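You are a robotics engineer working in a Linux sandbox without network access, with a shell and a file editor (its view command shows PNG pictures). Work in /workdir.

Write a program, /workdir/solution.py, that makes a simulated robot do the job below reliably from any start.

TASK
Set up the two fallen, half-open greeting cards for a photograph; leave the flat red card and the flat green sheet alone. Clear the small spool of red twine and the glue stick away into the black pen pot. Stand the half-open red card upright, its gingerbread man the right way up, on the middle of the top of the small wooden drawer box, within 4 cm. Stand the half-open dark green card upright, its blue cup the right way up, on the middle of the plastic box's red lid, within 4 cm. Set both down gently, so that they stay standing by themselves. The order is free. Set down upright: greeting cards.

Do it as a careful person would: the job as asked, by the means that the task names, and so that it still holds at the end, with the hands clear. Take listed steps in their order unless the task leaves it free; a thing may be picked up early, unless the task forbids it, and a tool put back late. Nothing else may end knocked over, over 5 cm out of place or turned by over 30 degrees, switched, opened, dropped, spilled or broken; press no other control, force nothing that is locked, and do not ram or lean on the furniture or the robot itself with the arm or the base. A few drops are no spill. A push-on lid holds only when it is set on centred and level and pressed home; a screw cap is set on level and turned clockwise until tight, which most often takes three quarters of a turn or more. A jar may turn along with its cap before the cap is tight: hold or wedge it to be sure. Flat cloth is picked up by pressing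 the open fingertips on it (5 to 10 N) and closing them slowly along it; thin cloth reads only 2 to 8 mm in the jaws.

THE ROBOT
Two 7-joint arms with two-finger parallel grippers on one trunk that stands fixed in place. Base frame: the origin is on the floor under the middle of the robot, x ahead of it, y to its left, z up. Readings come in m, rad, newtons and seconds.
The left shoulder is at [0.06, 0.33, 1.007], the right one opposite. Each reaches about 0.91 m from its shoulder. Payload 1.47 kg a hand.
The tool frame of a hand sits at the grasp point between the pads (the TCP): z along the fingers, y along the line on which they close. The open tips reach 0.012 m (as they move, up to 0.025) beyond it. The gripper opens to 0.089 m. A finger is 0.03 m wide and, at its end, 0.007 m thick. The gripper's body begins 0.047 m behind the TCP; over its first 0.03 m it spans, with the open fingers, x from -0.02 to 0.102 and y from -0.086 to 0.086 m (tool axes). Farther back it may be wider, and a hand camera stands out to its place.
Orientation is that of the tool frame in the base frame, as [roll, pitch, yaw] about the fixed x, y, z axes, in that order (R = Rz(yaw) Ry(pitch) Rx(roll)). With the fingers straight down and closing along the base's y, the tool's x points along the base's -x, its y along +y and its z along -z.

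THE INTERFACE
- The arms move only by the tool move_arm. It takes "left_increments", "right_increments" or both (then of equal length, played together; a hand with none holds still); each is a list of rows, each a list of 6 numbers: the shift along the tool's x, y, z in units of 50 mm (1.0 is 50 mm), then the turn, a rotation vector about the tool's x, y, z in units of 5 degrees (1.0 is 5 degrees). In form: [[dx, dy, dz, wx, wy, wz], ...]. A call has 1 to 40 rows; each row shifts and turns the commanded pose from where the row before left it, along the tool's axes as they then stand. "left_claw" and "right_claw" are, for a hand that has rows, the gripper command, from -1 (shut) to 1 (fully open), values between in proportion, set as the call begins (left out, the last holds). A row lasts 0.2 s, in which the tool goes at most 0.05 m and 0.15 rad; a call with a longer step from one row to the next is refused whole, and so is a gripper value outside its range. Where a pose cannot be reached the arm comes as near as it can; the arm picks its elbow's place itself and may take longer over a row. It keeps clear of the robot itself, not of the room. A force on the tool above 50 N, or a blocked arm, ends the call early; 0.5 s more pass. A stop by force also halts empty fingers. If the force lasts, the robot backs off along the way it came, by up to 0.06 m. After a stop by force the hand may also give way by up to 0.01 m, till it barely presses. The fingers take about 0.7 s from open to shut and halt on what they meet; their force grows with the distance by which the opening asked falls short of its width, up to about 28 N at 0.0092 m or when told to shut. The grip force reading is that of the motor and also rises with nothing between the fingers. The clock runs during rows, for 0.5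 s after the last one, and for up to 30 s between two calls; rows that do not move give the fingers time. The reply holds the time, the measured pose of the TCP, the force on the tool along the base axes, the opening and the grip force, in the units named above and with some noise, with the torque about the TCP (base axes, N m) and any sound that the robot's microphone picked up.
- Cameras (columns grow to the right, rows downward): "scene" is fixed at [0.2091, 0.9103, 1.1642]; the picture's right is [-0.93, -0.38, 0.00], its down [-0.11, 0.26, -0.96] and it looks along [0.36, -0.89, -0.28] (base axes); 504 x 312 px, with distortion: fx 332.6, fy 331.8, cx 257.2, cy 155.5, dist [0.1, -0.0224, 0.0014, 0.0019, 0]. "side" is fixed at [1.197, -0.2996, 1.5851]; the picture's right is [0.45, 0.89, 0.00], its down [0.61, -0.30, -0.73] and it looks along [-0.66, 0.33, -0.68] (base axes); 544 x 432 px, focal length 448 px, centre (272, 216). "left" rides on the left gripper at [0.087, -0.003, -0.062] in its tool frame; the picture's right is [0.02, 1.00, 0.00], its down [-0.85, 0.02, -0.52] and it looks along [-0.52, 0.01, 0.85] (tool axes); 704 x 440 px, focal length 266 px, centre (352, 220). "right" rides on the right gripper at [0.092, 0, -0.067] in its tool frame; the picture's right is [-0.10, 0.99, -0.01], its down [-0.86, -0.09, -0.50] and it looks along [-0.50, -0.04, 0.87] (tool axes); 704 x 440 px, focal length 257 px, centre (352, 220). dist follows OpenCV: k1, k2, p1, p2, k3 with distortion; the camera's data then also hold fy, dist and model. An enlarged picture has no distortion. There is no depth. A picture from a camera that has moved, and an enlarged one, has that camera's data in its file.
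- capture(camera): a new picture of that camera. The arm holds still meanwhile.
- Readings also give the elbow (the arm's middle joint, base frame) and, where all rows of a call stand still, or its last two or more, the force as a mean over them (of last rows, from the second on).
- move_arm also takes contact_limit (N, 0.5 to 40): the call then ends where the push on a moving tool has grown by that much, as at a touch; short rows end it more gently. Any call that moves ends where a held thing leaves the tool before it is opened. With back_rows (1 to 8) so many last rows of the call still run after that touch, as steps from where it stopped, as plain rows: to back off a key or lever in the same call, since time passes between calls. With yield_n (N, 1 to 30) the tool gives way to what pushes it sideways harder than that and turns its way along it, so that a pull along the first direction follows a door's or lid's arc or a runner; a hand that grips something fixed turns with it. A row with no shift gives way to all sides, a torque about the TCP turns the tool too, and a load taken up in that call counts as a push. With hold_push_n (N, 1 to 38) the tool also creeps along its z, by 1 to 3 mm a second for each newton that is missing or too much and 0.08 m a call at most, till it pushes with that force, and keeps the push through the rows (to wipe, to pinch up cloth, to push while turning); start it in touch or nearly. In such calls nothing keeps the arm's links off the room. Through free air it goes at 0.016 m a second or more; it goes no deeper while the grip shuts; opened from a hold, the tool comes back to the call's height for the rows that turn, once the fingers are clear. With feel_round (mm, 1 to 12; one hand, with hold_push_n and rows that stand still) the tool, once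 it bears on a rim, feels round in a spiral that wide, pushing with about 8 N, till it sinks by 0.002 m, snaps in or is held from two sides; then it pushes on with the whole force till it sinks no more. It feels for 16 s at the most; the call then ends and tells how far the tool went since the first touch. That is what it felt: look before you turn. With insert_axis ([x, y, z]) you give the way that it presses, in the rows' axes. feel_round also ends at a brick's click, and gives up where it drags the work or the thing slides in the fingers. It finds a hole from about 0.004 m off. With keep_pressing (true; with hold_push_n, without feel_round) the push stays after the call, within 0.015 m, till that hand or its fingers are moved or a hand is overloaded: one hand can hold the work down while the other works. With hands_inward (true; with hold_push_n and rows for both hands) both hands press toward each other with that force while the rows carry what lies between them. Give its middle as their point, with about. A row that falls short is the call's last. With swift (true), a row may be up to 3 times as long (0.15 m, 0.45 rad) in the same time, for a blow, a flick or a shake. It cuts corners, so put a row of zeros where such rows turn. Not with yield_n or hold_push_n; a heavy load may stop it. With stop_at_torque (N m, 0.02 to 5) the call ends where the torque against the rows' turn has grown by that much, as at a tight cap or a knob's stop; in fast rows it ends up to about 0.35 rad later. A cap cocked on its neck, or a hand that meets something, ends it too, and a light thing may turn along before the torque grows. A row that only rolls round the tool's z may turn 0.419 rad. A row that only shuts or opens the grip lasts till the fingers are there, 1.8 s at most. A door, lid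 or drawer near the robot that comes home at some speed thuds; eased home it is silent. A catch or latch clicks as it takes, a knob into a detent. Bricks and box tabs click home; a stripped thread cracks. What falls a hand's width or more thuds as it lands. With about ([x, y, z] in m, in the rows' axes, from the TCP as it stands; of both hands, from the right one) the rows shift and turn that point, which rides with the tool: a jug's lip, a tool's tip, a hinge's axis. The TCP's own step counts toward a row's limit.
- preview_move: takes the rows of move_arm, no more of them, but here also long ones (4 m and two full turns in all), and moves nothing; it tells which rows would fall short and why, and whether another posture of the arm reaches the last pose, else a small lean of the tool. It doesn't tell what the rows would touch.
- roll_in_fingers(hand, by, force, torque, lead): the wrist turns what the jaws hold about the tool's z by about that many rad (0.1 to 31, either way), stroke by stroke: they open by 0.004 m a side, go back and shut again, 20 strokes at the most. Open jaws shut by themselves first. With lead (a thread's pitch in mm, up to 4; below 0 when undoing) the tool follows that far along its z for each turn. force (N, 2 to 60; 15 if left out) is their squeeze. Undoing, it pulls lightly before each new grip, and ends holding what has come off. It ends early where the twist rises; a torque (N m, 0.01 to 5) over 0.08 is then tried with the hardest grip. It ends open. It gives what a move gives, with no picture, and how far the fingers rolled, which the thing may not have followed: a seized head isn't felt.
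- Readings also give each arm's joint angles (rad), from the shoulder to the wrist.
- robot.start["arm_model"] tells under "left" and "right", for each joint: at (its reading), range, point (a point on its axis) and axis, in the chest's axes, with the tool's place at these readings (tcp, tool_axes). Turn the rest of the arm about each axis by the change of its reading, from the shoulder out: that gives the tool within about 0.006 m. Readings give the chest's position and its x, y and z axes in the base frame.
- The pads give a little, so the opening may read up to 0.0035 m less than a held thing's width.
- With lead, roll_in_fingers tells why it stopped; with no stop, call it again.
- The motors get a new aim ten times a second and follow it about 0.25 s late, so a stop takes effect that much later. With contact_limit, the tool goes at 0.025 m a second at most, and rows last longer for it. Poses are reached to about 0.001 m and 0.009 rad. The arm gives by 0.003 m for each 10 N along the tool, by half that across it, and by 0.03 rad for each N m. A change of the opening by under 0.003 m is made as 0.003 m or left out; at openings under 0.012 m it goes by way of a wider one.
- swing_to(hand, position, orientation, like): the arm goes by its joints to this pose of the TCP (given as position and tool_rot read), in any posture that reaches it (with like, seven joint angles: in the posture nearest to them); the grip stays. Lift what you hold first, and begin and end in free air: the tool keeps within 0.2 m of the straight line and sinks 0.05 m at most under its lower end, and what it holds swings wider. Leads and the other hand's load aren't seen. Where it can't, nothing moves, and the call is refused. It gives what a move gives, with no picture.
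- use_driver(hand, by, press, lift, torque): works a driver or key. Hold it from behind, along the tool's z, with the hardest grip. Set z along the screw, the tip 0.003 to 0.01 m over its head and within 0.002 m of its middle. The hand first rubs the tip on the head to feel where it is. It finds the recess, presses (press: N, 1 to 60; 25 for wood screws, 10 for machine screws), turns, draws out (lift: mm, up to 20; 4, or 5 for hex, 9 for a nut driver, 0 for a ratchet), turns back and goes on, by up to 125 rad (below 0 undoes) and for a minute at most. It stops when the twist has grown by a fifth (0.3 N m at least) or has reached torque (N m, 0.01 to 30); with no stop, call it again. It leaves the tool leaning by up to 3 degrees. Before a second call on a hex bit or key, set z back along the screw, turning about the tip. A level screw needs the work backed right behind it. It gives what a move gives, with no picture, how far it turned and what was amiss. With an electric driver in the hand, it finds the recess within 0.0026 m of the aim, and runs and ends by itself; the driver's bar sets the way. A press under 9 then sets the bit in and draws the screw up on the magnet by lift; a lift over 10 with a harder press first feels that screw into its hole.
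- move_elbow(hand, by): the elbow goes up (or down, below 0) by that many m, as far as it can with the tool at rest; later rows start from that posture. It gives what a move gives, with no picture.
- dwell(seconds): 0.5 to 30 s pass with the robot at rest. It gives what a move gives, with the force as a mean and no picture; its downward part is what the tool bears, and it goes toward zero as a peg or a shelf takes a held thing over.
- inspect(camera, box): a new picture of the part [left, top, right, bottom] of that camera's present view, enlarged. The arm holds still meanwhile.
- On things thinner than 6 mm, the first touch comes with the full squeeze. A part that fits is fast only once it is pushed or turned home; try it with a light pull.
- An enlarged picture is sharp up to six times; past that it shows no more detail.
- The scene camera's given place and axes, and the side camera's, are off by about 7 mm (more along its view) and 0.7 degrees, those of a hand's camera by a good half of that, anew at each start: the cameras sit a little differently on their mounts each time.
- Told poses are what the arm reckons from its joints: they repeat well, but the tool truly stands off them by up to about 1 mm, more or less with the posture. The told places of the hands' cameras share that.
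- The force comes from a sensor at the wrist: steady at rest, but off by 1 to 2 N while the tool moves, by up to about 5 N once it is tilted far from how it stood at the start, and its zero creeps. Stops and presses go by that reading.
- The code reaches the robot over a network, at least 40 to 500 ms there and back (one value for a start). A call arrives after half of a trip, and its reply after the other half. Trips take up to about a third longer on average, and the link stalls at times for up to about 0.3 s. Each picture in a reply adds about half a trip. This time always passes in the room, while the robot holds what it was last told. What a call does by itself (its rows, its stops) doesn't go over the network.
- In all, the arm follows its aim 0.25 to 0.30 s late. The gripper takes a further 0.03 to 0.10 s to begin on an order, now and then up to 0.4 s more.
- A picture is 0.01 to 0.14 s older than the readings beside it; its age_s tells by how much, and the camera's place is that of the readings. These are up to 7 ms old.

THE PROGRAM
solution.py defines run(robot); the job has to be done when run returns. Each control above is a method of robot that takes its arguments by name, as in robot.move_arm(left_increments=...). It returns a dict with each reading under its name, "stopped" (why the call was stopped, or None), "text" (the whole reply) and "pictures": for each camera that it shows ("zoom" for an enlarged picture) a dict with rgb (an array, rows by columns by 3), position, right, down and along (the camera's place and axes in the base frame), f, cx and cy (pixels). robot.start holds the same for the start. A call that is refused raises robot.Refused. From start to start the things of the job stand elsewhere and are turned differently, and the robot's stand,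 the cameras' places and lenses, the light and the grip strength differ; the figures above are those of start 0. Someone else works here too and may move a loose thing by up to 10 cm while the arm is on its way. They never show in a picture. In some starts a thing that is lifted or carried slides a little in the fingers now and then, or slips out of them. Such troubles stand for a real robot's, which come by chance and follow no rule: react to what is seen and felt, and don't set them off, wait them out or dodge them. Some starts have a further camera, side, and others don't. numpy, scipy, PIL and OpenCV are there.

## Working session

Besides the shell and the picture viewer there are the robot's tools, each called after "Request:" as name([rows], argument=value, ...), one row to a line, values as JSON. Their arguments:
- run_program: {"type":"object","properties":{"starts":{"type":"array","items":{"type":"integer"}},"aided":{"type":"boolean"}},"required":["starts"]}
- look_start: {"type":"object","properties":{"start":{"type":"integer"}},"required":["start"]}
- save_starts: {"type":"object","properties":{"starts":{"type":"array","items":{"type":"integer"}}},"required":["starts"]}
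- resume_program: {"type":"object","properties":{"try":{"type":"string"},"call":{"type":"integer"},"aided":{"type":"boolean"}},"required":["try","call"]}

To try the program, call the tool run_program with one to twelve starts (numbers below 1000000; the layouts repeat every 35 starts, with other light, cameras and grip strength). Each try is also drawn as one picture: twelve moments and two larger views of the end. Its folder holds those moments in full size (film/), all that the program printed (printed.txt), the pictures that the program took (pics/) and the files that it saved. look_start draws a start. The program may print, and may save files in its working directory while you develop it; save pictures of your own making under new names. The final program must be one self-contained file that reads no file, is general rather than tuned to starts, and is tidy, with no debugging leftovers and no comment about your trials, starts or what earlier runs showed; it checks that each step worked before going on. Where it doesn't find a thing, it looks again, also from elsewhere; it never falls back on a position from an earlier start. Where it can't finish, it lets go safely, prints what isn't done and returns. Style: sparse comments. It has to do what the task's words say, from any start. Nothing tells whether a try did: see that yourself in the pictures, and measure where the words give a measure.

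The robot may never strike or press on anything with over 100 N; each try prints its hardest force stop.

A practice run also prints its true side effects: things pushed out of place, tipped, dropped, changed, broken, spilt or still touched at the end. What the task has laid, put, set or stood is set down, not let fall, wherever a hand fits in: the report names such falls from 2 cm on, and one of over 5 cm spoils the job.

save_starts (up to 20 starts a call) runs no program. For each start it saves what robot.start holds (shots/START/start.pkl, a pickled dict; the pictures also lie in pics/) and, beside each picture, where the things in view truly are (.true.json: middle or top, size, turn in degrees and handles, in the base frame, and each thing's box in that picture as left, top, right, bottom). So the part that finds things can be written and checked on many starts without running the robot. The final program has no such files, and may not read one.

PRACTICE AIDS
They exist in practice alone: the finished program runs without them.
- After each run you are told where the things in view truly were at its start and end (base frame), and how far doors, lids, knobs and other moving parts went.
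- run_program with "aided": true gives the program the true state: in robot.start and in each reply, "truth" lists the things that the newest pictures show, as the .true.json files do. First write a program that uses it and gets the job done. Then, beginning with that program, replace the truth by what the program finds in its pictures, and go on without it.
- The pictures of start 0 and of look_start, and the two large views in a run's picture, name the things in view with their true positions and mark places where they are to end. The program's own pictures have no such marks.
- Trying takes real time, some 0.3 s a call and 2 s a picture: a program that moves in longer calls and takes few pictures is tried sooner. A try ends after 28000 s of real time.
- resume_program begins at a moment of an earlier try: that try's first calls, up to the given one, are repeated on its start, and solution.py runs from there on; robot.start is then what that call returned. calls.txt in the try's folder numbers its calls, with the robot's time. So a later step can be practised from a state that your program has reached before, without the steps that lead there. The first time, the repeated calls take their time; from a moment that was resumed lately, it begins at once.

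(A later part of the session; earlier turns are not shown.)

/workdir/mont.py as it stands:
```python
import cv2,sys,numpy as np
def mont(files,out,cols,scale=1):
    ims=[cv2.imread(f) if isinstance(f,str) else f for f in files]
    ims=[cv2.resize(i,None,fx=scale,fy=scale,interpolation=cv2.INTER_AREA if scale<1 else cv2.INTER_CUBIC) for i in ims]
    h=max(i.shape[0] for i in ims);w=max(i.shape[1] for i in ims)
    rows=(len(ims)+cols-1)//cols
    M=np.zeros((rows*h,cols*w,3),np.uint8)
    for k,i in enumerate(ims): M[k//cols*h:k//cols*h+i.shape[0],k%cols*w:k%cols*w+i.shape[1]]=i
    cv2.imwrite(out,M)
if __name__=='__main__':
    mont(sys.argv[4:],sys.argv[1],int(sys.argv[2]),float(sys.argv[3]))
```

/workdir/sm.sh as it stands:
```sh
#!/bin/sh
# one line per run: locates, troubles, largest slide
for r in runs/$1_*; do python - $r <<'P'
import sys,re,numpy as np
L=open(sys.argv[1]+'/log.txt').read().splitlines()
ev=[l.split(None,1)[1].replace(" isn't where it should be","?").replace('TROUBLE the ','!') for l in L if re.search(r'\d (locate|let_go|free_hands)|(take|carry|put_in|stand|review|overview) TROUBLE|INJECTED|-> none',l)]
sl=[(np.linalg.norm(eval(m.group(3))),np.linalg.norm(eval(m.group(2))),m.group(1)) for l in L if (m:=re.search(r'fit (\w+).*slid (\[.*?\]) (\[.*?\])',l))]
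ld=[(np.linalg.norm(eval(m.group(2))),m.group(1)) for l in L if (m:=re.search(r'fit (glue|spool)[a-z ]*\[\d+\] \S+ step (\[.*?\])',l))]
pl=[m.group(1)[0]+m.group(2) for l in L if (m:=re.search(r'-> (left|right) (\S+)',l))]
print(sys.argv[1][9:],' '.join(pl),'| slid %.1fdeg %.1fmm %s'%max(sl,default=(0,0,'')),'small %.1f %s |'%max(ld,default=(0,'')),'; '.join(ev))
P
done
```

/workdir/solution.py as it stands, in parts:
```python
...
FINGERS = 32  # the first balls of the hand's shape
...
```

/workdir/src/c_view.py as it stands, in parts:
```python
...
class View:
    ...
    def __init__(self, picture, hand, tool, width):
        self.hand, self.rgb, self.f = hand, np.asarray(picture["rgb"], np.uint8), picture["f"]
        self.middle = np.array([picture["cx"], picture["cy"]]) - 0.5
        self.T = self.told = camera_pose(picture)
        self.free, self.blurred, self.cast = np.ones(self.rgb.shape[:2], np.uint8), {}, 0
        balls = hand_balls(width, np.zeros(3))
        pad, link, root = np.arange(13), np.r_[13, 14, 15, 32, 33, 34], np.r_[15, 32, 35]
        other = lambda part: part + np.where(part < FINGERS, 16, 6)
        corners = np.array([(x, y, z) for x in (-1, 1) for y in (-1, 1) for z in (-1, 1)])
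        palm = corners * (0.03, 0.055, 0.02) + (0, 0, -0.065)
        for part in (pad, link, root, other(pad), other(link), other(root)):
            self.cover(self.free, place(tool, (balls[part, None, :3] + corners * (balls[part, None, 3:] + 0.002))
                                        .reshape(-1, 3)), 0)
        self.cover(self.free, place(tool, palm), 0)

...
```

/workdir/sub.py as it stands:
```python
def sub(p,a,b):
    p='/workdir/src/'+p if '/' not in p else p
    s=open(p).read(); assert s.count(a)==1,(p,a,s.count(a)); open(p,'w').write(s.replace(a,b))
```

Request:
run_program(starts=[106,112,113,114,115,116,117,118,119,120,121,122])

```text
start 106: the program ran to its end; ended at 420 s after 259 calls; force stops 0; side effects: none; picture: runs/029_start106/film.png
truly, at the start (base frame, m): twine spool middle [0.662, 0.026, 0.774], turned -96.0 degrees; pen pot middle [0.869, 0.045, 0.814], turned 7.0 degrees; glue stick middle [0.529, 0.031, 0.807], turned -6.0 degrees; gingerbread greeting card middle [0.589, -0.027, 0.804], turned -81.0 degrees; small drawer box middle [0.774, -0.228, 0.822], turned -85.0 degrees; cocoa thank-you card middle [0.505, -0.438, 0.787], turned -72.0 degrees; lid middle [0.544, -0.193, 0.818], turned -92.0 degrees
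truly, at the end (base frame, m): twine spool middle [0.866, 0.058, 0.785], turned -117.0 degrees; pen pot middle [0.869, 0.045, 0.814], turned 7.0 degrees; glue stick middle [0.891, 0.034, 0.817], turned 38.0 degrees; gingerbread greeting card middle [0.776, -0.242, 0.96], turned -161.0 degrees; small drawer box middle [0.774, -0.228, 0.822], turned -85.0 degrees; cocoa thank-you card middle [0.556, -0.199, 0.896], turned -108.0 degrees; lid middle [0.544, -0.193, 0.818], turned -92.0 degrees
truly, parts that move: buttons drawer slides from 0 (shut) to 95 (open) mm: 0 at the start, 0 to 0 on the way, 0 at the end; foam drawer slides from 0 (shut) to 95 (open) mm: 0 at the start, 0 to 0 on the way, 0 at the end; bells drawer slides from 0 (shut) to 95 (open) mm: 0 at the start, 0 to 0 on the way, 0 at the end; twine drawer slides from 0 (shut) to 95 (open) mm: 0 at the start, 0 to 0 on the way, 0 at the end; spare drawer slides from 0 (shut) to 95 (open) mm: 0 at the start, 0 to 0 on the way, 0 at the end; gems drawer slides from 0 (shut) to 95 (open) mm: 0 at the start, 0 to 0 on the way, 0 at the end; pull tab slides from 0 (shut) to 12 (open) mm: 0 at the start, 0 to 0 on the way, 0 at the end; blending foam slides from 0 (shut) to 5 (open) mm: -0 at the start, -0 to -0 on the way, -0 at the end
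All done.

start 112: the program ran to its end; ended at 345 s after 199 calls; force stops 0; side effects: none; picture: runs/029_start112/film.png
truly, at the start (base frame, m): twine spool middle [0.638, 0.092, 0.78], turned -92.0 degrees; pen pot middle [0.757, 0.098, 0.819], turned 111.0 degrees; glue stick middle [0.553, 0.295, 0.812], turned -85.0 degrees; gingerbread greeting card middle [0.524, 0.063, 0.792], turned -69.0 degrees; small drawer box middle [0.775, -0.141, 0.828], turned -92.0 degrees; cocoa thank-you card middle [0.516, -0.383, 0.792], turned -68.0 degrees; lid middle [0.541, -0.131, 0.823], turned -86.0 degrees; scrap box middle [0.541, -0.131, 0.794], turned -86.0 degrees
truly, at the end (base frame, m): twine spool middle [0.766, 0.093, 0.79], turned -135.0 degrees; pen pot middle [0.756, 0.1, 0.819], turned 111.0 degrees; glue stick middle [0.734, 0.106, 0.823], turned -104.0 degrees; gingerbread greeting card middle [0.777, -0.155, 0.966], turned -153.0 degrees; small drawer box middle [0.775, -0.141, 0.828], turned -92.0 degrees; cocoa thank-you card middle [0.553, -0.136, 0.902], turned -102.0 degrees; lid middle [0.541, -0.131, 0.823], turned -86.0 degrees
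truly, parts that move: pull tab slides from 0 (shut) to 12 (open) mm: 0 at the start, 0 to 0 on the way, 0 at the end; buttons drawer slides from 0 (shut) to 95 (open) mm: 0 at the start, 0 to 0 on the way, 0 at the end; bells drawer slides from 0 (shut) to 95 (open) mm: 0 at the start, 0 to 0 on the way, 0 at the end; foam drawer slides from 0 (shut) to 95 (open) mm: 0 at the start, 0 to 0 on the way, 0 at the end; gems drawer slides from 0 (shut) to 95 (open) mm: 0 at the start, 0 to 0 on the way, 0 at the end; twine drawer slides from 0 (shut) to 95 (open) mm: 0 at the start, 0 to 0 on the way, 0 at the end; spare drawer slides from 0 (shut) to 95 (open) mm: 0 at the start, 0 to 0 on the way, 0 at the end; blending foam slides from 0 (shut) to 5 (open) mm: -0 at the start, -0 to -0 on the way, -0 at the end
All done.

start 113: the program ran to its end; ended at 417 s after 205 calls; force stops 0; side effects: none; picture: runs/029_start113/film.png
truly, at the start (base frame, m): twine spool middle [0.606, 0.178, 0.776], turned -89.0 degrees; pen pot middle [0.775, 0.198, 0.815], turned 112.0 degrees; glue stick middle [0.431, 0.38, 0.808], turned 17.0 degrees; gingerbread greeting card middle [0.495, 0.143, 0.788], turned -66.0 degrees; small drawer box middle [0.759, -0.049, 0.824], turned -89.0 degrees; cocoa thank-you card middle [0.512, -0.303, 0.788], turned -64.0 degrees; lid middle [0.539, -0.053, 0.819], turned -93.0 degrees
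truly, at the end (base frame, m): twine spool middle [0.792, 0.206, 0.786], turned -110.0 degrees; pen pot middle [0.775, 0.198, 0.815], turned 112.0 degrees; glue stick middle [0.758, 0.194, 0.819], turned -54.0 degrees; gingerbread greeting card middle [0.762, -0.062, 0.962], turned -150.0 degrees; small drawer box middle [0.759, -0.049, 0.824], turned -89.0 degrees; cocoa thank-you card middle [0.55, -0.061, 0.898], turned -108.0 degrees; lid middle [0.539, -0.053, 0.819], turned -93.0 degrees
truly, parts that move: pull tab slides from 0 (shut) to 12 (open) mm: 0 at the start, 0 to 0 on the way, 0 at the end; buttons drawer slides from 0 (shut) to 95 (open) mm: 0 at the start, 0 to 0 on the way, 0 at the end; bells drawer slides from 0 (shut) to 95 (open) mm: 0 at the start, 0 to 0 on the way, 0 at the end; twine drawer slides from 0 (shut) to 95 (open) mm: 0 at the start, 0 to 0 on the way, 0 at the end; foam drawer slides from 0 (shut) to 95 (open) mm: 0 at the start, 0 to 0 on the way, 0 at the end; gems drawer slides from 0 (shut) to 95 (open) mm: 0 at the start, 0 to 0 on the way, 0 at the end; spare drawer slides from 0 (shut) to 95 (open) mm: 0 at the start, 0 to 0 on the way, 0 at the end; heat tool switch slides from 0 (shut) to 8 (open) mm: 0 at the start, 0 to 0 on the way, 0 at the end
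All done.

start 114: the program ran to its end; ended at 410 s after 236 calls; force stops 0; side effects: none; picture: runs/029_start114/film.png
truly, at the start (base frame, m): twine spool middle [0.612, 0.012, 0.782], turned -96.0 degrees; pen pot middle [0.728, -0.02, 0.822], turned 95.0 degrees; glue stick middle [0.488, 0.271, 0.815], turned 6.0 degrees; gingerbread greeting card middle [0.497, -0.009, 0.794], turned -73.0 degrees; small drawer box middle [0.74, -0.239, 0.83], turned -90.0 degrees; cocoa thank-you card middle [0.457, -0.454, 0.794], turned -72.0 degrees; lid middle [0.501, -0.204, 0.826], turned -89.0 degrees; scrap box middle [0.501, -0.204, 0.797], turned -89.0 degrees; ink pad lid middle [0.563, -0.426, 0.798], turned -96.0 degrees; ink pad middle [0.563, -0.426, 0.793], turned -96.0 degrees; ink pad lid middle [0.563, -0.426, 0.779], turned -96.0 degrees; ink pad middle [0.563, -0.426, 0.774], turned -96.0 degrees; bells drawer middle [0.73, -0.239, 0.851], slid to 0.0 (shut 0.0, open 0.095); twine drawer middle [0.73, -0.332, 0.851], slid to 0.0 (shut 0.0, open 0.095); buttons drawer middle [0.729, -0.146, 0.851], slid to 0.0 (shut 0.0, open 0.095)
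truly, at the end (base frame, m): twine spool middle [0.738, -0.012, 0.793], turned -14.0 degrees; pen pot middle [0.728, -0.021, 0.822], turned 96.0 degrees; glue stick middle [0.709, -0.014, 0.825], turned -16.0 degrees; gingerbread greeting card middle [0.741, -0.252, 0.968], turned -165.0 degrees; small drawer box middle [0.74, -0.239, 0.83], turned -90.0 degrees; cocoa thank-you card middle [0.513, -0.211, 0.904], turned -105.0 degrees; lid middle [0.501, -0.204, 0.826], turned -89.0 degrees
truly, parts that move: bells drawer slides from 0 (shut) to 95 (open) mm: 0 at the start, 0 to 0 on the way, 0 at the end; twine drawer slides from 0 (shut) to 95 (open) mm: 0 at the start, 0 to 0 on the way, 0 at the end; buttons drawer slides from 0 (shut) to 95 (open) mm: 0 at the start, 0 to 0 on the way, 0 at the end; foam drawer slides from 0 (shut) to 95 (open) mm: 0 at the start, 0 to 0 on the way, 0 at the end; pull tab slides from 0 (shut) to 12 (open) mm: 0 at the start, 0 to 0 on the way, 0 at the end; spare drawer slides from 0 (shut) to 95 (open) mm: 0 at the start, 0 to 0 on the way, 0 at the end; gems drawer slides from 0 (shut) to 95 (open) mm: 0 at the start, 0 to 0 on the way, 0 at the end; blending foam slides from 0 (shut) to 5 (open) mm: -0 at the start, -0 to -0 on the way, -0 at the end
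Trying again: the pen pot isn't where it should be
All done.

start 115: the program ran to its end; ended at 353 s after 198 calls; force stops 0; side effects: none; picture: runs/029_start115/film.png
truly, at the start (base frame, m): twine spool middle [0.604, 0.13, 0.776], turned -92.0 degrees; pen pot middle [0.719, 0.107, 0.816], turned -160.0 degrees; glue stick middle [0.574, 0.31, 0.809], turned 137.0 degrees; gingerbread greeting card middle [0.491, 0.099, 0.788], turned -68.0 degrees; small drawer box middle [0.748, -0.11, 0.824], turned -88.0 degrees; cocoa thank-you card middle [0.487, -0.347, 0.788], turned -67.0 degrees; lid middle [0.517, -0.088, 0.819], turned -95.0 degrees; scrap box middle [0.517, -0.088, 0.79], turned -95.0 degrees
truly, at the end (base frame, m): twine spool middle [0.73, 0.102, 0.787], turned -130.0 degrees; pen pot middle [0.719, 0.108, 0.816], turned -159.0 degrees; glue stick middle [0.705, 0.116, 0.819], turned 111.0 degrees; gingerbread greeting card middle [0.737, -0.117, 0.962], turned 137.0 degrees; small drawer box middle [0.748, -0.11, 0.824], turned -88.0 degrees; cocoa thank-you card middle [0.528, -0.098, 0.898], turned -111.0 degrees; lid middle [0.517, -0.088, 0.82], turned -95.0 degrees
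truly, parts that move: pull tab slides from 0 (shut) to 12 (open) mm: 0 at the start, 0 to 0 on the way, 0 at the end; buttons drawer slides from 0 (shut) to 95 (open) mm: 0 at the start, 0 to 0 on the way, 0 at the end; bells drawer slides from 0 (shut) to 95 (open) mm: 0 at the start, 0 to 0 on the way, 0 at the end; foam drawer slides from 0 (shut) to 95 (open) mm: 0 at the start, 0 to 0 on the way, 0 at the end; twine drawer slides from 0 (shut) to 95 (open) mm: 0 at the start, 0 to 0 on the way, 0 at the end; gems drawer slides from 0 (shut) to 95 (open) mm: 0 at the start, 0 to 0 on the way, 0 at the end; spare drawer slides from 0 (shut) to 95 (open) mm: 0 at the start, 0 to 0 on the way, 0 at the end; glass cleaner spray trigger turns from 0 (shut) to 20 (open) degrees: -0 at the start, -0 to -0 on the way, -0 at the end
All done.

start 116: the program ran to its end; ended at 432 s after 200 calls; force stops 0; side effects: none; picture: runs/029_start116/film.png
truly, at the start (base frame, m): twine spool middle [0.567, 0.146, 0.776], turned -87.0 degrees; pen pot middle [0.77, 0.228, 0.816], turned -91.0 degrees; glue stick middle [0.409, 0.327, 0.809], turned -87.0 degrees; gingerbread greeting card middle [0.457, 0.106, 0.788], turned -64.0 degrees; small drawer box middle [0.728, -0.075, 0.824], turned -87.0 degrees; cocoa thank-you card middle [0.492, -0.339, 0.788], turned -62.0 degrees; lid middle [0.508, -0.082, 0.82], turned -105.0 degrees; scrap box middle [0.508, -0.082, 0.79], turned -105.0 degrees; ink pad lid middle [0.591, -0.294, 0.792], turned -87.0 degrees; ink pad middle [0.591, -0.294, 0.787], turned -87.0 degrees; ink pad lid middle [0.591, -0.294, 0.773], turned -87.0 degrees; ink pad middle [0.591, -0.294, 0.768], turned -87.0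 degrees; bells drawer middle [0.718, -0.076, 0.845], slid to 0.0 (shut 0.0, open 0.095); twine drawer middle [0.724, -0.169, 0.845], slid to 0.0 (shut 0.0, open 0.095)
truly, at the end (base frame, m): twine spool middle [0.778, 0.222, 0.787], turned 25.0 degrees; pen pot middle [0.77, 0.229, 0.816], turned -92.0 degrees; glue stick middle [0.753, 0.244, 0.819], turned -33.0 degrees; gingerbread greeting card middle [0.735, -0.087, 0.962], turned -133.0 degrees; small drawer box middle [0.728, -0.075, 0.824], turned -87.0 degrees; cocoa thank-you card middle [0.517, -0.092, 0.898], turned -121.0 degrees; lid middle [0.508, -0.082, 0.82], turned -105.0 degrees
truly, parts that move: bells drawer slides from 0 (shut) to 95 (open) mm: 0 at the start, 0 to 0 on the way, 0 at the end; twine drawer slides from 0 (shut) to 95 (open) mm: 0 at the start, 0 to 0 on the way, 0 at the end; pull tab slides from 0 (shut) to 12 (open) mm: 0 at the start, 0 to 0 on the way, 0 at the end; buttons drawer slides from 0 (shut) to 95 (open) mm: 0 at the start, 0 to 0 on the way, 0 at the end; foam drawer slides from 0 (shut) to 95 (open) mm: 0 at the start, 0 to 0 on the way, 0 at the end; gems drawer slides from 0 (shut) to 95 (open) mm: 0 at the start, 0 to 0 on the way, 0 at the end; spare drawer slides from 0 (shut) to 95 (open) mm: 0 at the start, 0 to 0 on the way, 0 at the end; blending foam slides from 0 (shut) to 5 (open) mm: -0 at the start, -0 to -0 on the way, -0 at the end
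All done.

start 117: the program ran to its end; ended at 358 s after 204 calls; force stops 0; side effects: none; picture: runs/029_start117/film.png
truly, at the start (base frame, m): twine spool middle [0.625, 0.156, 0.772], turned -87.0 degrees; pen pot middle [0.739, 0.183, 0.812], turned -171.0 degrees; glue stick middle [0.532, 0.444, 0.805], turned 158.0 degrees; gingerbread greeting card middle [0.514, 0.118, 0.785], turned -64.0 degrees; small drawer box middle [0.774, -0.068, 0.82], turned -88.0 degrees; cocoa thank-you card middle [0.544, -0.327, 0.785], turned -63.0 degrees; lid middle [0.561, -0.072, 0.816], turned -85.0 degrees; scrap box middle [0.561, -0.072, 0.787], turned -85.0 degrees
truly, at the end (base frame, m): twine spool middle [0.746, 0.182, 0.783], turned -128.0 degrees; pen pot middle [0.739, 0.183, 0.812], turned -171.0 degrees; glue stick middle [0.717, 0.191, 0.815], turned 117.0 degrees; gingerbread greeting card middle [0.778, -0.081, 0.958], turned -149.0 degrees; small drawer box middle [0.774, -0.068, 0.82], turned -88.0 degrees; cocoa thank-you card middle [0.574, -0.078, 0.895], turned -101.0 degrees; lid middle [0.561, -0.072, 0.816], turned -85.0 degrees
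truly, parts that move: pull tab slides from 0 (shut) to 12 (open) mm: 0 at the start, 0 to 0 on the way, 0 at the end; buttons drawer slides from 0 (shut) to 95 (open) mm: 0 at the start, 0 to 0 on the way, 0 at the end; bells drawer slides from 0 (shut) to 95 (open) mm: 0 at the start, 0 to 0 on the way, 0 at the end; twine drawer slides from 0 (shut) to 95 (open) mm: 0 at the start, 0 to 0 on the way, 0 at the end; foam drawer slides from 0 (shut) to 95 (open) mm: 0 at the start, 0 to 0 on the way, 0 at the end; gems drawer slides from 0 (shut) to 95 (open) mm: 0 at the start, 0 to 0 on the way, 0 at the end; spare drawer slides from 0 (shut) to 95 (open) mm: 0 at the start, 0 to 0 on the way, 0 at the end; heat tool switch slides from 0 (shut) to 8 (open) mm: 0 at the start, 0 to 0 on the way, 0 at the end
All done.

start 118: the program ran to its end; ended at 457 s after 233 calls; force stops 0; side effects: none; picture: runs/029_start118/film.png
truly, at the start (base frame, m): twine spool middle [0.648, 0.039, 0.777], turned -94.0 degrees; pen pot middle [0.804, 0.065, 0.817], turned 172.0 degrees; glue stick middle [0.681, 0.219, 0.81], turned 57.0 degrees; gingerbread greeting card middle [0.534, 0.014, 0.79], turned -71.0 degrees; small drawer box middle [0.782, -0.203, 0.825], turned -93.0 degrees; cocoa thank-you card middle [0.511, -0.432, 0.79], turned -69.0 degrees; lid middle [0.551, -0.193, 0.821], turned -81.0 degrees; scrap box middle [0.551, -0.193, 0.792], turned -81.0 degrees
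truly, at the end (base frame, m): twine spool middle [0.79, 0.056, 0.788], turned -150.0 degrees; pen pot middle [0.804, 0.065, 0.817], turned 172.0 degrees; glue stick middle [0.827, 0.07, 0.82], turned 35.0 degrees; gingerbread greeting card middle [0.785, -0.216, 0.963], turned -154.0 degrees; small drawer box middle [0.782, -0.203, 0.825], turned -93.0 degrees; cocoa thank-you card middle [0.565, -0.198, 0.9], turned -98.0 degrees; lid middle [0.551, -0.193, 0.821], turned -81.0 degrees
truly, parts that move: buttons drawer slides from 0 (shut) to 95 (open) mm: 0 at the start, 0 to 0 on the way, 0 at the end; bells drawer slides from 0 (shut) to 95 (open) mm: 0 at the start, 0 to 0 on the way, 0 at the end; foam drawer slides from 0 (shut) to 95 (open) mm: 0 at the start, 0 to 0 on the way, 0 at the end; pull tab slides from 0 (shut) to 12 (open) mm: 0 at the start, 0 to 0 on the way, 0 at the end; gems drawer slides from 0 (shut) to 95 (open) mm: 0 at the start, 0 to 0 on the way, 0 at the end; twine drawer slides from 0 (shut) to 95 (open) mm: 0 at the start, 0 to 0 on the way, 0 at the end; spare drawer slides from 0 (shut) to 95 (open) mm: 0 at the start, 0 to 0 on the way, 0 at the end; blending foam slides from 0 (shut) to 5 (open) mm: -0 at the start, -0 to -0 on the way, -0 at the end
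Trying again: the red card isn't where it should be
All done.

start 119: the program ran to its end; ended at 444 s after 224 calls; force stops 0; side effects: none; picture: runs/029_start119/film.png
truly, at the start (base frame, m): twine spool middle [0.607, 0.166, 0.776], turned -88.0 degrees; pen pot middle [0.73, 0.18, 0.815], turned 140.0 degrees; glue stick middle [0.5, 0.236, 0.808], turned -143.0 degrees; gingerbread greeting card middle [0.496, 0.129, 0.788], turned -65.0 degrees; small drawer box middle [0.766, -0.066, 0.824], turned -78.0 degrees; cocoa thank-you card middle [0.521, -0.317, 0.788], turned -63.0 degrees; lid middle [0.537, -0.08, 0.819], turned -83.0 degrees; scrap box middle [0.537, -0.08, 0.79], turned -83.0 degrees; ink pad lid middle [0.622, -0.273, 0.791], turned -88.0 degrees; ink pad middle [0.622, -0.273, 0.786], turned -88.0 degrees
truly, at the end (base frame, m): twine spool middle [0.737, 0.179, 0.786], turned -131.0 degrees; pen pot middle [0.73, 0.18, 0.815], turned 140.0 degrees; glue stick middle [0.71, 0.187, 0.819], turned -160.0 degrees; gingerbread greeting card middle [0.773, -0.077, 0.962], turned -139.0 degrees; small drawer box middle [0.766, -0.066, 0.824], turned -78.0 degrees; cocoa thank-you card middle [0.549, -0.087, 0.898], turned -99.0 degrees; lid middle [0.537, -0.08, 0.819], turned -83.0 degrees
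truly, parts that move: pull tab slides from 0 (shut) to 12 (open) mm: 0 at the start, 0 to 0 on the way, 0 at the end; phone arm turns from 0 (shut) to 80 (open) degrees: 0 at the start, 0 to 0 on the way, 0 at the end; buttons drawer slides from 0 (shut) to 95 (open) mm: 0 at the start, 0 to 0 on the way, 0 at the end; bells drawer slides from 0 (shut) to 95 (open) mm: 0 at the start, 0 to 0 on the way, 0 at the end; foam drawer slides from 0 (shut) to 95 (open) mm: 0 at the start, 0 to 0 on the way, 0 at the end; twine drawer slides from 0 (shut) to 95 (open) mm: 0 at the start, 0 to 0 on the way, 0 at the end; gems drawer slides from 0 (shut) to 95 (open) mm: 0 at the start, 0 to 0 on the way, 0 at the end; spare drawer slides from 0 (shut) to 95 (open) mm: 0 at the start, 0 to 0 on the way, 0 at the end
Trying again: the red card isn't where it should be
All done.

start 120: the program ran to its end; ended at 392 s after 202 calls; force stops 0; side effects: none; picture: runs/029_start120/film.png
truly, at the start (base frame, m): twine spool middle [0.603, 0.141, 0.777], turned -85.0 degrees; pen pot middle [0.757, 0.219, 0.817], turned -60.0 degrees; glue stick middle [0.608, 0.246, 0.81], turned -45.0 degrees; gingerbread greeting card middle [0.494, 0.099, 0.789], turned -62.0 degrees; small drawer box middle [0.768, -0.08, 0.825], turned -80.0 degrees; cocoa thank-you card middle [0.54, -0.345, 0.789], turned -61.0 degrees; lid middle [0.542, -0.088, 0.821], turned -104.0 degrees; scrap box middle [0.542, -0.088, 0.792], turned -104.0 degrees
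truly, at the end (base frame, m): twine spool middle [0.763, 0.211, 0.788], turned -6.0 degrees; pen pot middle [0.756, 0.218, 0.817], turned -60.0 degrees; glue stick middle [0.739, 0.231, 0.82], turned -25.0 degrees; gingerbread greeting card middle [0.774, -0.093, 0.963], turned -141.0 degrees; small drawer box middle [0.768, -0.08, 0.825], turned -80.0 degrees; cocoa thank-you card middle [0.553, -0.097, 0.899], turned -120.0 degrees; lid middle [0.542, -0.088, 0.821], turned -104.0 degrees
truly, parts that move: pull tab slides from 0 (shut) to 12 (open) mm: 0 at the start, 0 to 0 on the way, 0 at the end; buttons drawer slides from 0 (shut) to 95 (open) mm: 0 at the start, 0 to 0 on the way, 0 at the end; bells drawer slides from 0 (shut) to 95 (open) mm: 0 at the start, 0 to 0 on the way, 0 at the end; foam drawer slides from 0 (shut) to 95 (open) mm: 0 at the start, 0 to 0 on the way, 0 at the end; twine drawer slides from 0 (shut) to 95 (open) mm: 0 at the start, 0 to 0 on the way, 0 at the end; gems drawer slides from 0 (shut) to 95 (open) mm: 0 at the start, 0 to 0 on the way, 0 at the end; spare drawer slides from 0 (shut) to 95 (open) mm: 0 at the start, 0 to 0 on the way, 0 at the end; heat tool switch slides from 0 (shut) to 8 (open) mm: 0 at the start, 0 to 0 on the way, 0 at the end
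All done.

start 121: the program ran to its end; ended at 412 s after 220 calls; force stops 0; side effects: none; picture: runs/029_start121/film.png
truly, at the start (base frame, m): twine spool middle [0.594, 0.13, 0.784], turned -90.0 degrees; pen pot middle [0.708, 0.113, 0.823], turned -86.0 degrees; glue stick middle [0.561, 0.246, 0.816], turned 63.0 degrees; gingerbread greeting card middle [0.482, 0.096, 0.796], turned -67.0 degrees; small drawer box middle [0.736, -0.107, 0.832], turned -79.0 degrees; cocoa thank-you card middle [0.492, -0.35, 0.796], turned -65.0 degrees; lid middle [0.511, -0.087, 0.827], turned -83.0 degrees; scrap box middle [0.511, -0.087, 0.798], turned -83.0 degrees
truly, at the end (base frame, m): twine spool middle [0.72, 0.098, 0.794], turned -164.0 degrees; pen pot middle [0.708, 0.113, 0.823], turned -86.0 degrees; glue stick middle [0.69, 0.122, 0.827], turned 50.0 degrees; gingerbread greeting card middle [0.743, -0.119, 0.97], turned -140.0 degrees; small drawer box middle [0.736, -0.107, 0.832], turned -79.0 degrees; cocoa thank-you card middle [0.525, -0.092, 0.906], turned -99.0 degrees; lid middle [0.511, -0.087, 0.827], turned -83.0 degrees
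truly, parts that move: pull tab slides from 0 (shut) to 12 (open) mm: 0 at the start, 0 to 0 on the way, 0 at the end; buttons drawer slides from 0 (shut) to 95 (open) mm: 0 at the start, 0 to 0 on the way, 0 at the end; bells drawer slides from 0 (shut) to 95 (open) mm: 0 at the start, 0 to 0 on the way, 0 at the end; foam drawer slides from 0 (shut) to 95 (open) mm: 0 at the start, 0 to 0 on the way, 0 at the end; twine drawer slides from 0 (shut) to 95 (open) mm: 0 at the start, 0 to 0 on the way, 0 at the end; gems drawer slides from 0 (shut) to 95 (open) mm: 0 at the start, 0 to 0 on the way, 0 at the end; spare drawer slides from 0 (shut) to 95 (open) mm: 0 at the start, 0 to 0 on the way, 0 at the end; blending foam slides from 0 (shut) to 5 (open) mm: -0 at the start, -0 to -0 on the way, -0 at the end
Trying again: the red card isn't where it should be
All done.

start 122: the program ran to its end; ended at 364 s after 203 calls; force stops 0; side effects: none; picture: runs/029_start122/film.png
truly, at the start (base frame, m): twine spool middle [0.619, 0.126, 0.785], turned -89.0 degrees; pen pot middle [0.825, 0.176, 0.825], turned -4.0 degrees; glue stick middle [0.497, 0.263, 0.818], turned 76.0 degrees; gingerbread greeting card middle [0.507, 0.092, 0.797], turned -66.0 degrees; small drawer box middle [0.777, -0.105, 0.833], turned -88.0 degrees; cocoa thank-you card middle [0.52, -0.354, 0.797], turned -65.0 degrees; lid middle [0.536, -0.108, 0.829], turned -78.0 degrees
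truly, at the end (base frame, m): twine spool middle [0.815, 0.172, 0.796], turned -98.0 degrees; pen pot middle [0.825, 0.176, 0.825], turned -4.0 degrees; glue stick middle [0.846, 0.185, 0.828], turned 40.0 degrees; gingerbread greeting card middle [0.783, -0.117, 0.971], turned -149.0 degrees; small drawer box middle [0.777, -0.105, 0.833], turned -88.0 degrees; cocoa thank-you card middle [0.55, -0.111, 0.907], turned -94.0 degrees; lid middle [0.536, -0.108, 0.829], turned -78.0 degrees
truly, parts that move: pull tab slides from 0 (shut) to 12 (open) mm: 0 at the start, 0 to 0 on the way, 0 at the end; buttons drawer slides from 0 (shut) to 95 (open) mm: 0 at the start, 0 to 0 on the way, 0 at the end; bells drawer slides from 0 (shut) to 95 (open) mm: 0 at the start, 0 to 0 on the way, 0 at the end; foam drawer slides from 0 (shut) to 95 (open) mm: 0 at the start, 0 to 0 on the way, 0 at the end; twine drawer slides from 0 (shut) to 95 (open) mm: 0 at the start, 0 to 0 on the way, 0 at the end; gems drawer slides from 0 (shut) to 95 (open) mm: 0 at the start, 0 to 0 on the way, 0 at the end; spare drawer slides from 0 (shut) to 95 (open) mm: 0 at the start, 0 to 0 on the way, 0 at the end; heat tool switch slides from 0 (shut) to 8 (open) mm: 0 at the start, 0 to 0 on the way, 0 at the end
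All done.
```

```bash
cd /workdir && ./sm.sh 029 | cut -c1-170; grep -B7 -A12 -m1 'TROUBLE' runs/029_start114/log.txt | cut -c1-150 | grep -v ' sw '; grep -E -e '-> pen' runs/029_start114/log.txt | cut -c1-100; ls runs/029_start114/film | tr '\n' ' '; cat > ends.py <<'E'
import sys,glob,cv2
from mont import mont
ims=[]
for r in sorted(glob.glob(f'runs/{sys.argv[1]}_*')):
    im=cv2.imread(sorted(glob.glob(r+'/film/*scene*'))[-1]) if glob.glob(r+'/film/*scene*') else cv2.imread(r+'/film.png')[400:600,960:1280]
    im=cv2.resize(im,(504,312)); cv2.putText(im,r[9:],(4,16),0,0.55,(0,255,255),2); ims.append(im)
mont(ims,'v/a.png',4,0.9)
E
python ends.py 029
```

```text
start106 l1.5 r6.9 r1.2 l2.9 | slid 4.4deg 6.3mm green small 0.9 spool | locate spool
start112 l0.6 l2.3 r2.8 r1.1 | slid 2.7deg 4.3mm red small 0.5 spool | 
start113 l0.8 l2.7 r1.5 r1.2 | slid 4.3deg 8.2mm red small 0.6 spool | 
start114 l0.9 r2.7 r2.9 r1.1 | slid 0.6deg 1.2mm green small 1.5 spool | put_in !pen pot?; locate pen pot; locate spool
start115 l0.4 l2.7 l2.0 r1.2 | slid 2.0deg 2.1mm red small 1.6 spool | 
start116 l0.8 l2.2 r1.4 r1.2 | slid 1.0deg 1.3mm green small 0.8 glue | 
start117 l0.5 l2.2 r2.0 r1.2 | slid 1.3deg 2.7mm red small 0.7 spool | 
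start118 l0.9 l2.9 r3.1 r1.2 r1.2 | slid 1.2deg 3.3mm red small 1.6 spool | locate spool; take !red card?; locate red card
start119 l0.5 l2.2 r2.7 r1.3 r1.2 | slid 3.8deg 5.5mm green small 0.9 spool | take !red card?; locate red card
start120 l0.6 l2.2 r1.3 r1.2 | slid 1.1deg 1.2mm green small 0.8 spool | 
start121 l0.4 l2.4 l2.6 r1.3 r1.2 | slid 8.9deg 12.1mm red small 1.1 spool | take !red card?; locate red card
start122 l1.1 l2.8 r3.5 r1.2 | slid 3.0deg 4.4mm green small 1.2 spool | 
 180.7 check_load right
 180.7   fit spool [38] 0.52/0.52 step [0.3, -0.0, -1.5] [0.1, 1.1, 0.0]
 180.7 confirm right pen pot
 180.7   fit pen pot [39] 0.32/0.30 step [0.5, -1.4, 0.0] [-0.0, -0.0, -0.0]
 180.7 put_in right
 180.7    mv r 2   [729.5, -22.5, 993.5] F [0.3, -0.2, -0.9] w 0.0315  []
 182.5    mv r 29  2.5 [729.7, -22.5, 898.5] F [0.3, 0.2, -0.9] w 0.0315 stopped in row 26 (right hand): the force on the tool changed by as much as w
 188.4 put_in TROUBLE the pen pot isn't where it should be
 188.4    mv r 4   [729.8, -21.9, 995.8] F [0.5, 0.2, -0.6] w 0.0315  []
 190.1 check_load right
 190.1   fit spool [40] 0.53/0.53 step [0.5, -0.1, -0.9] [0.0, 0.1, 0.0]
 190.1 review pen pot
 190.1 locate pen pot
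 204.5   fit pen pot [41, 42, 43] 0.51/0.50 step [-1.3, 0.4, -0.6] [-0.0, -0.0, -0.0]
 204.5 search pen pot
  87.7  -> pen 0.54 [ 0.73 -0.02  0.82] pen 0.17 [0.91 0.48 0.82] pen 0.16 [1.   0.14 0.82] taken cp
 210.7  -> pen 0.51 [ 0.73 -0.02  0.82] pen 0.50 [ 0.73 -0.02  0.82] pen 0.13 [0.89 0.15 0.82] taken
00_0s.png 01_17s.png 02_61s.png 03_80s.png 04_99s.png 05_126s.png 06_155s.png 07_201s.png 08_237s.png 09_281s.png 10_353s.png 11_410s.png 
```

View /workdir/v/a.png

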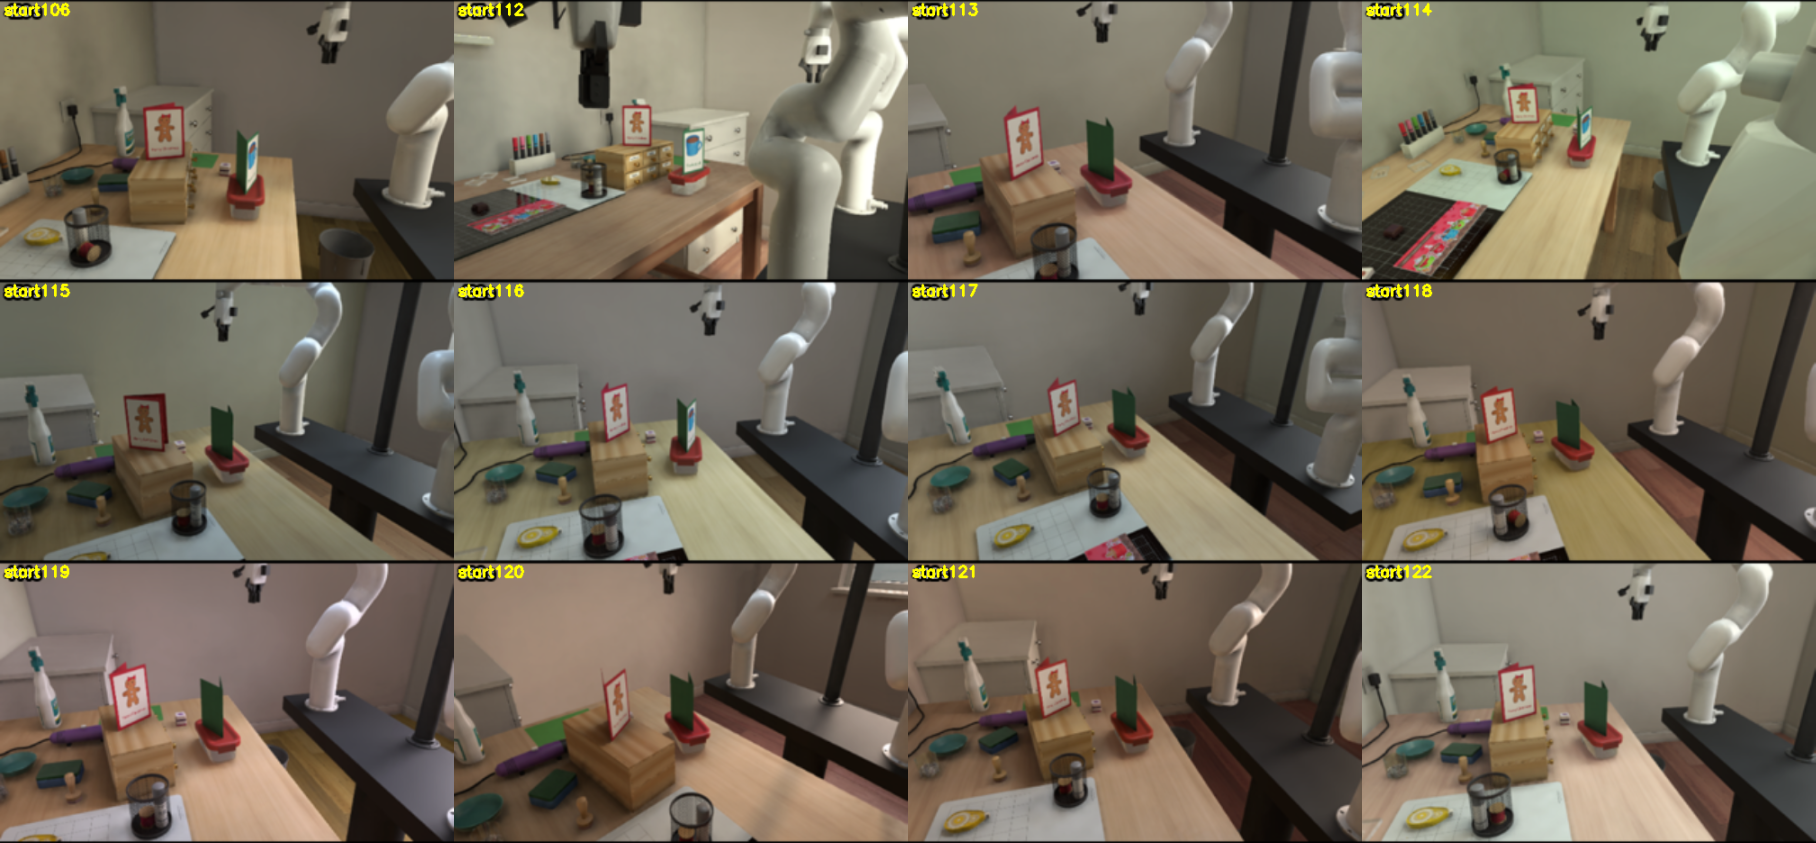

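```bash
cd /workdir && python - <<'E'
from sub import sub
sub('c_view.py','''        pad, link, root = np.arange(13), np.r_[13, 14, 15, 32, 33, 34], np.r_[15, 32, 35]
        other = lambda part: part + np.where(part < FINGERS, 16, 6)
''','''        parts = [np.arange(13), np.r_[13, 14, 15, 32, 33, 34], np.r_[15, 32, 35]]  # a finger's pad, link and root
        parts += [part + np.where(part < FINGERS, 16, 6) for part in parts]
''')
sub('c_view.py','''        for part in (pad, link, root, other(pad), other(link), other(root)):
''','''        for part in parts:
''')
E
cat src/*.py > solution.py; python -c "import solution"; grep -c '.\{121,\}' solution.py; grep -n -i -E 'open\(|pickle|truth|debug|trial|time\.' solution.py; md5sum solution.py; wc -l solution.py; cp solution.py final_v1.py
```

```text
0
f40858f964c3897ad20452a095f75226  solution.py
1640 solution.py
```

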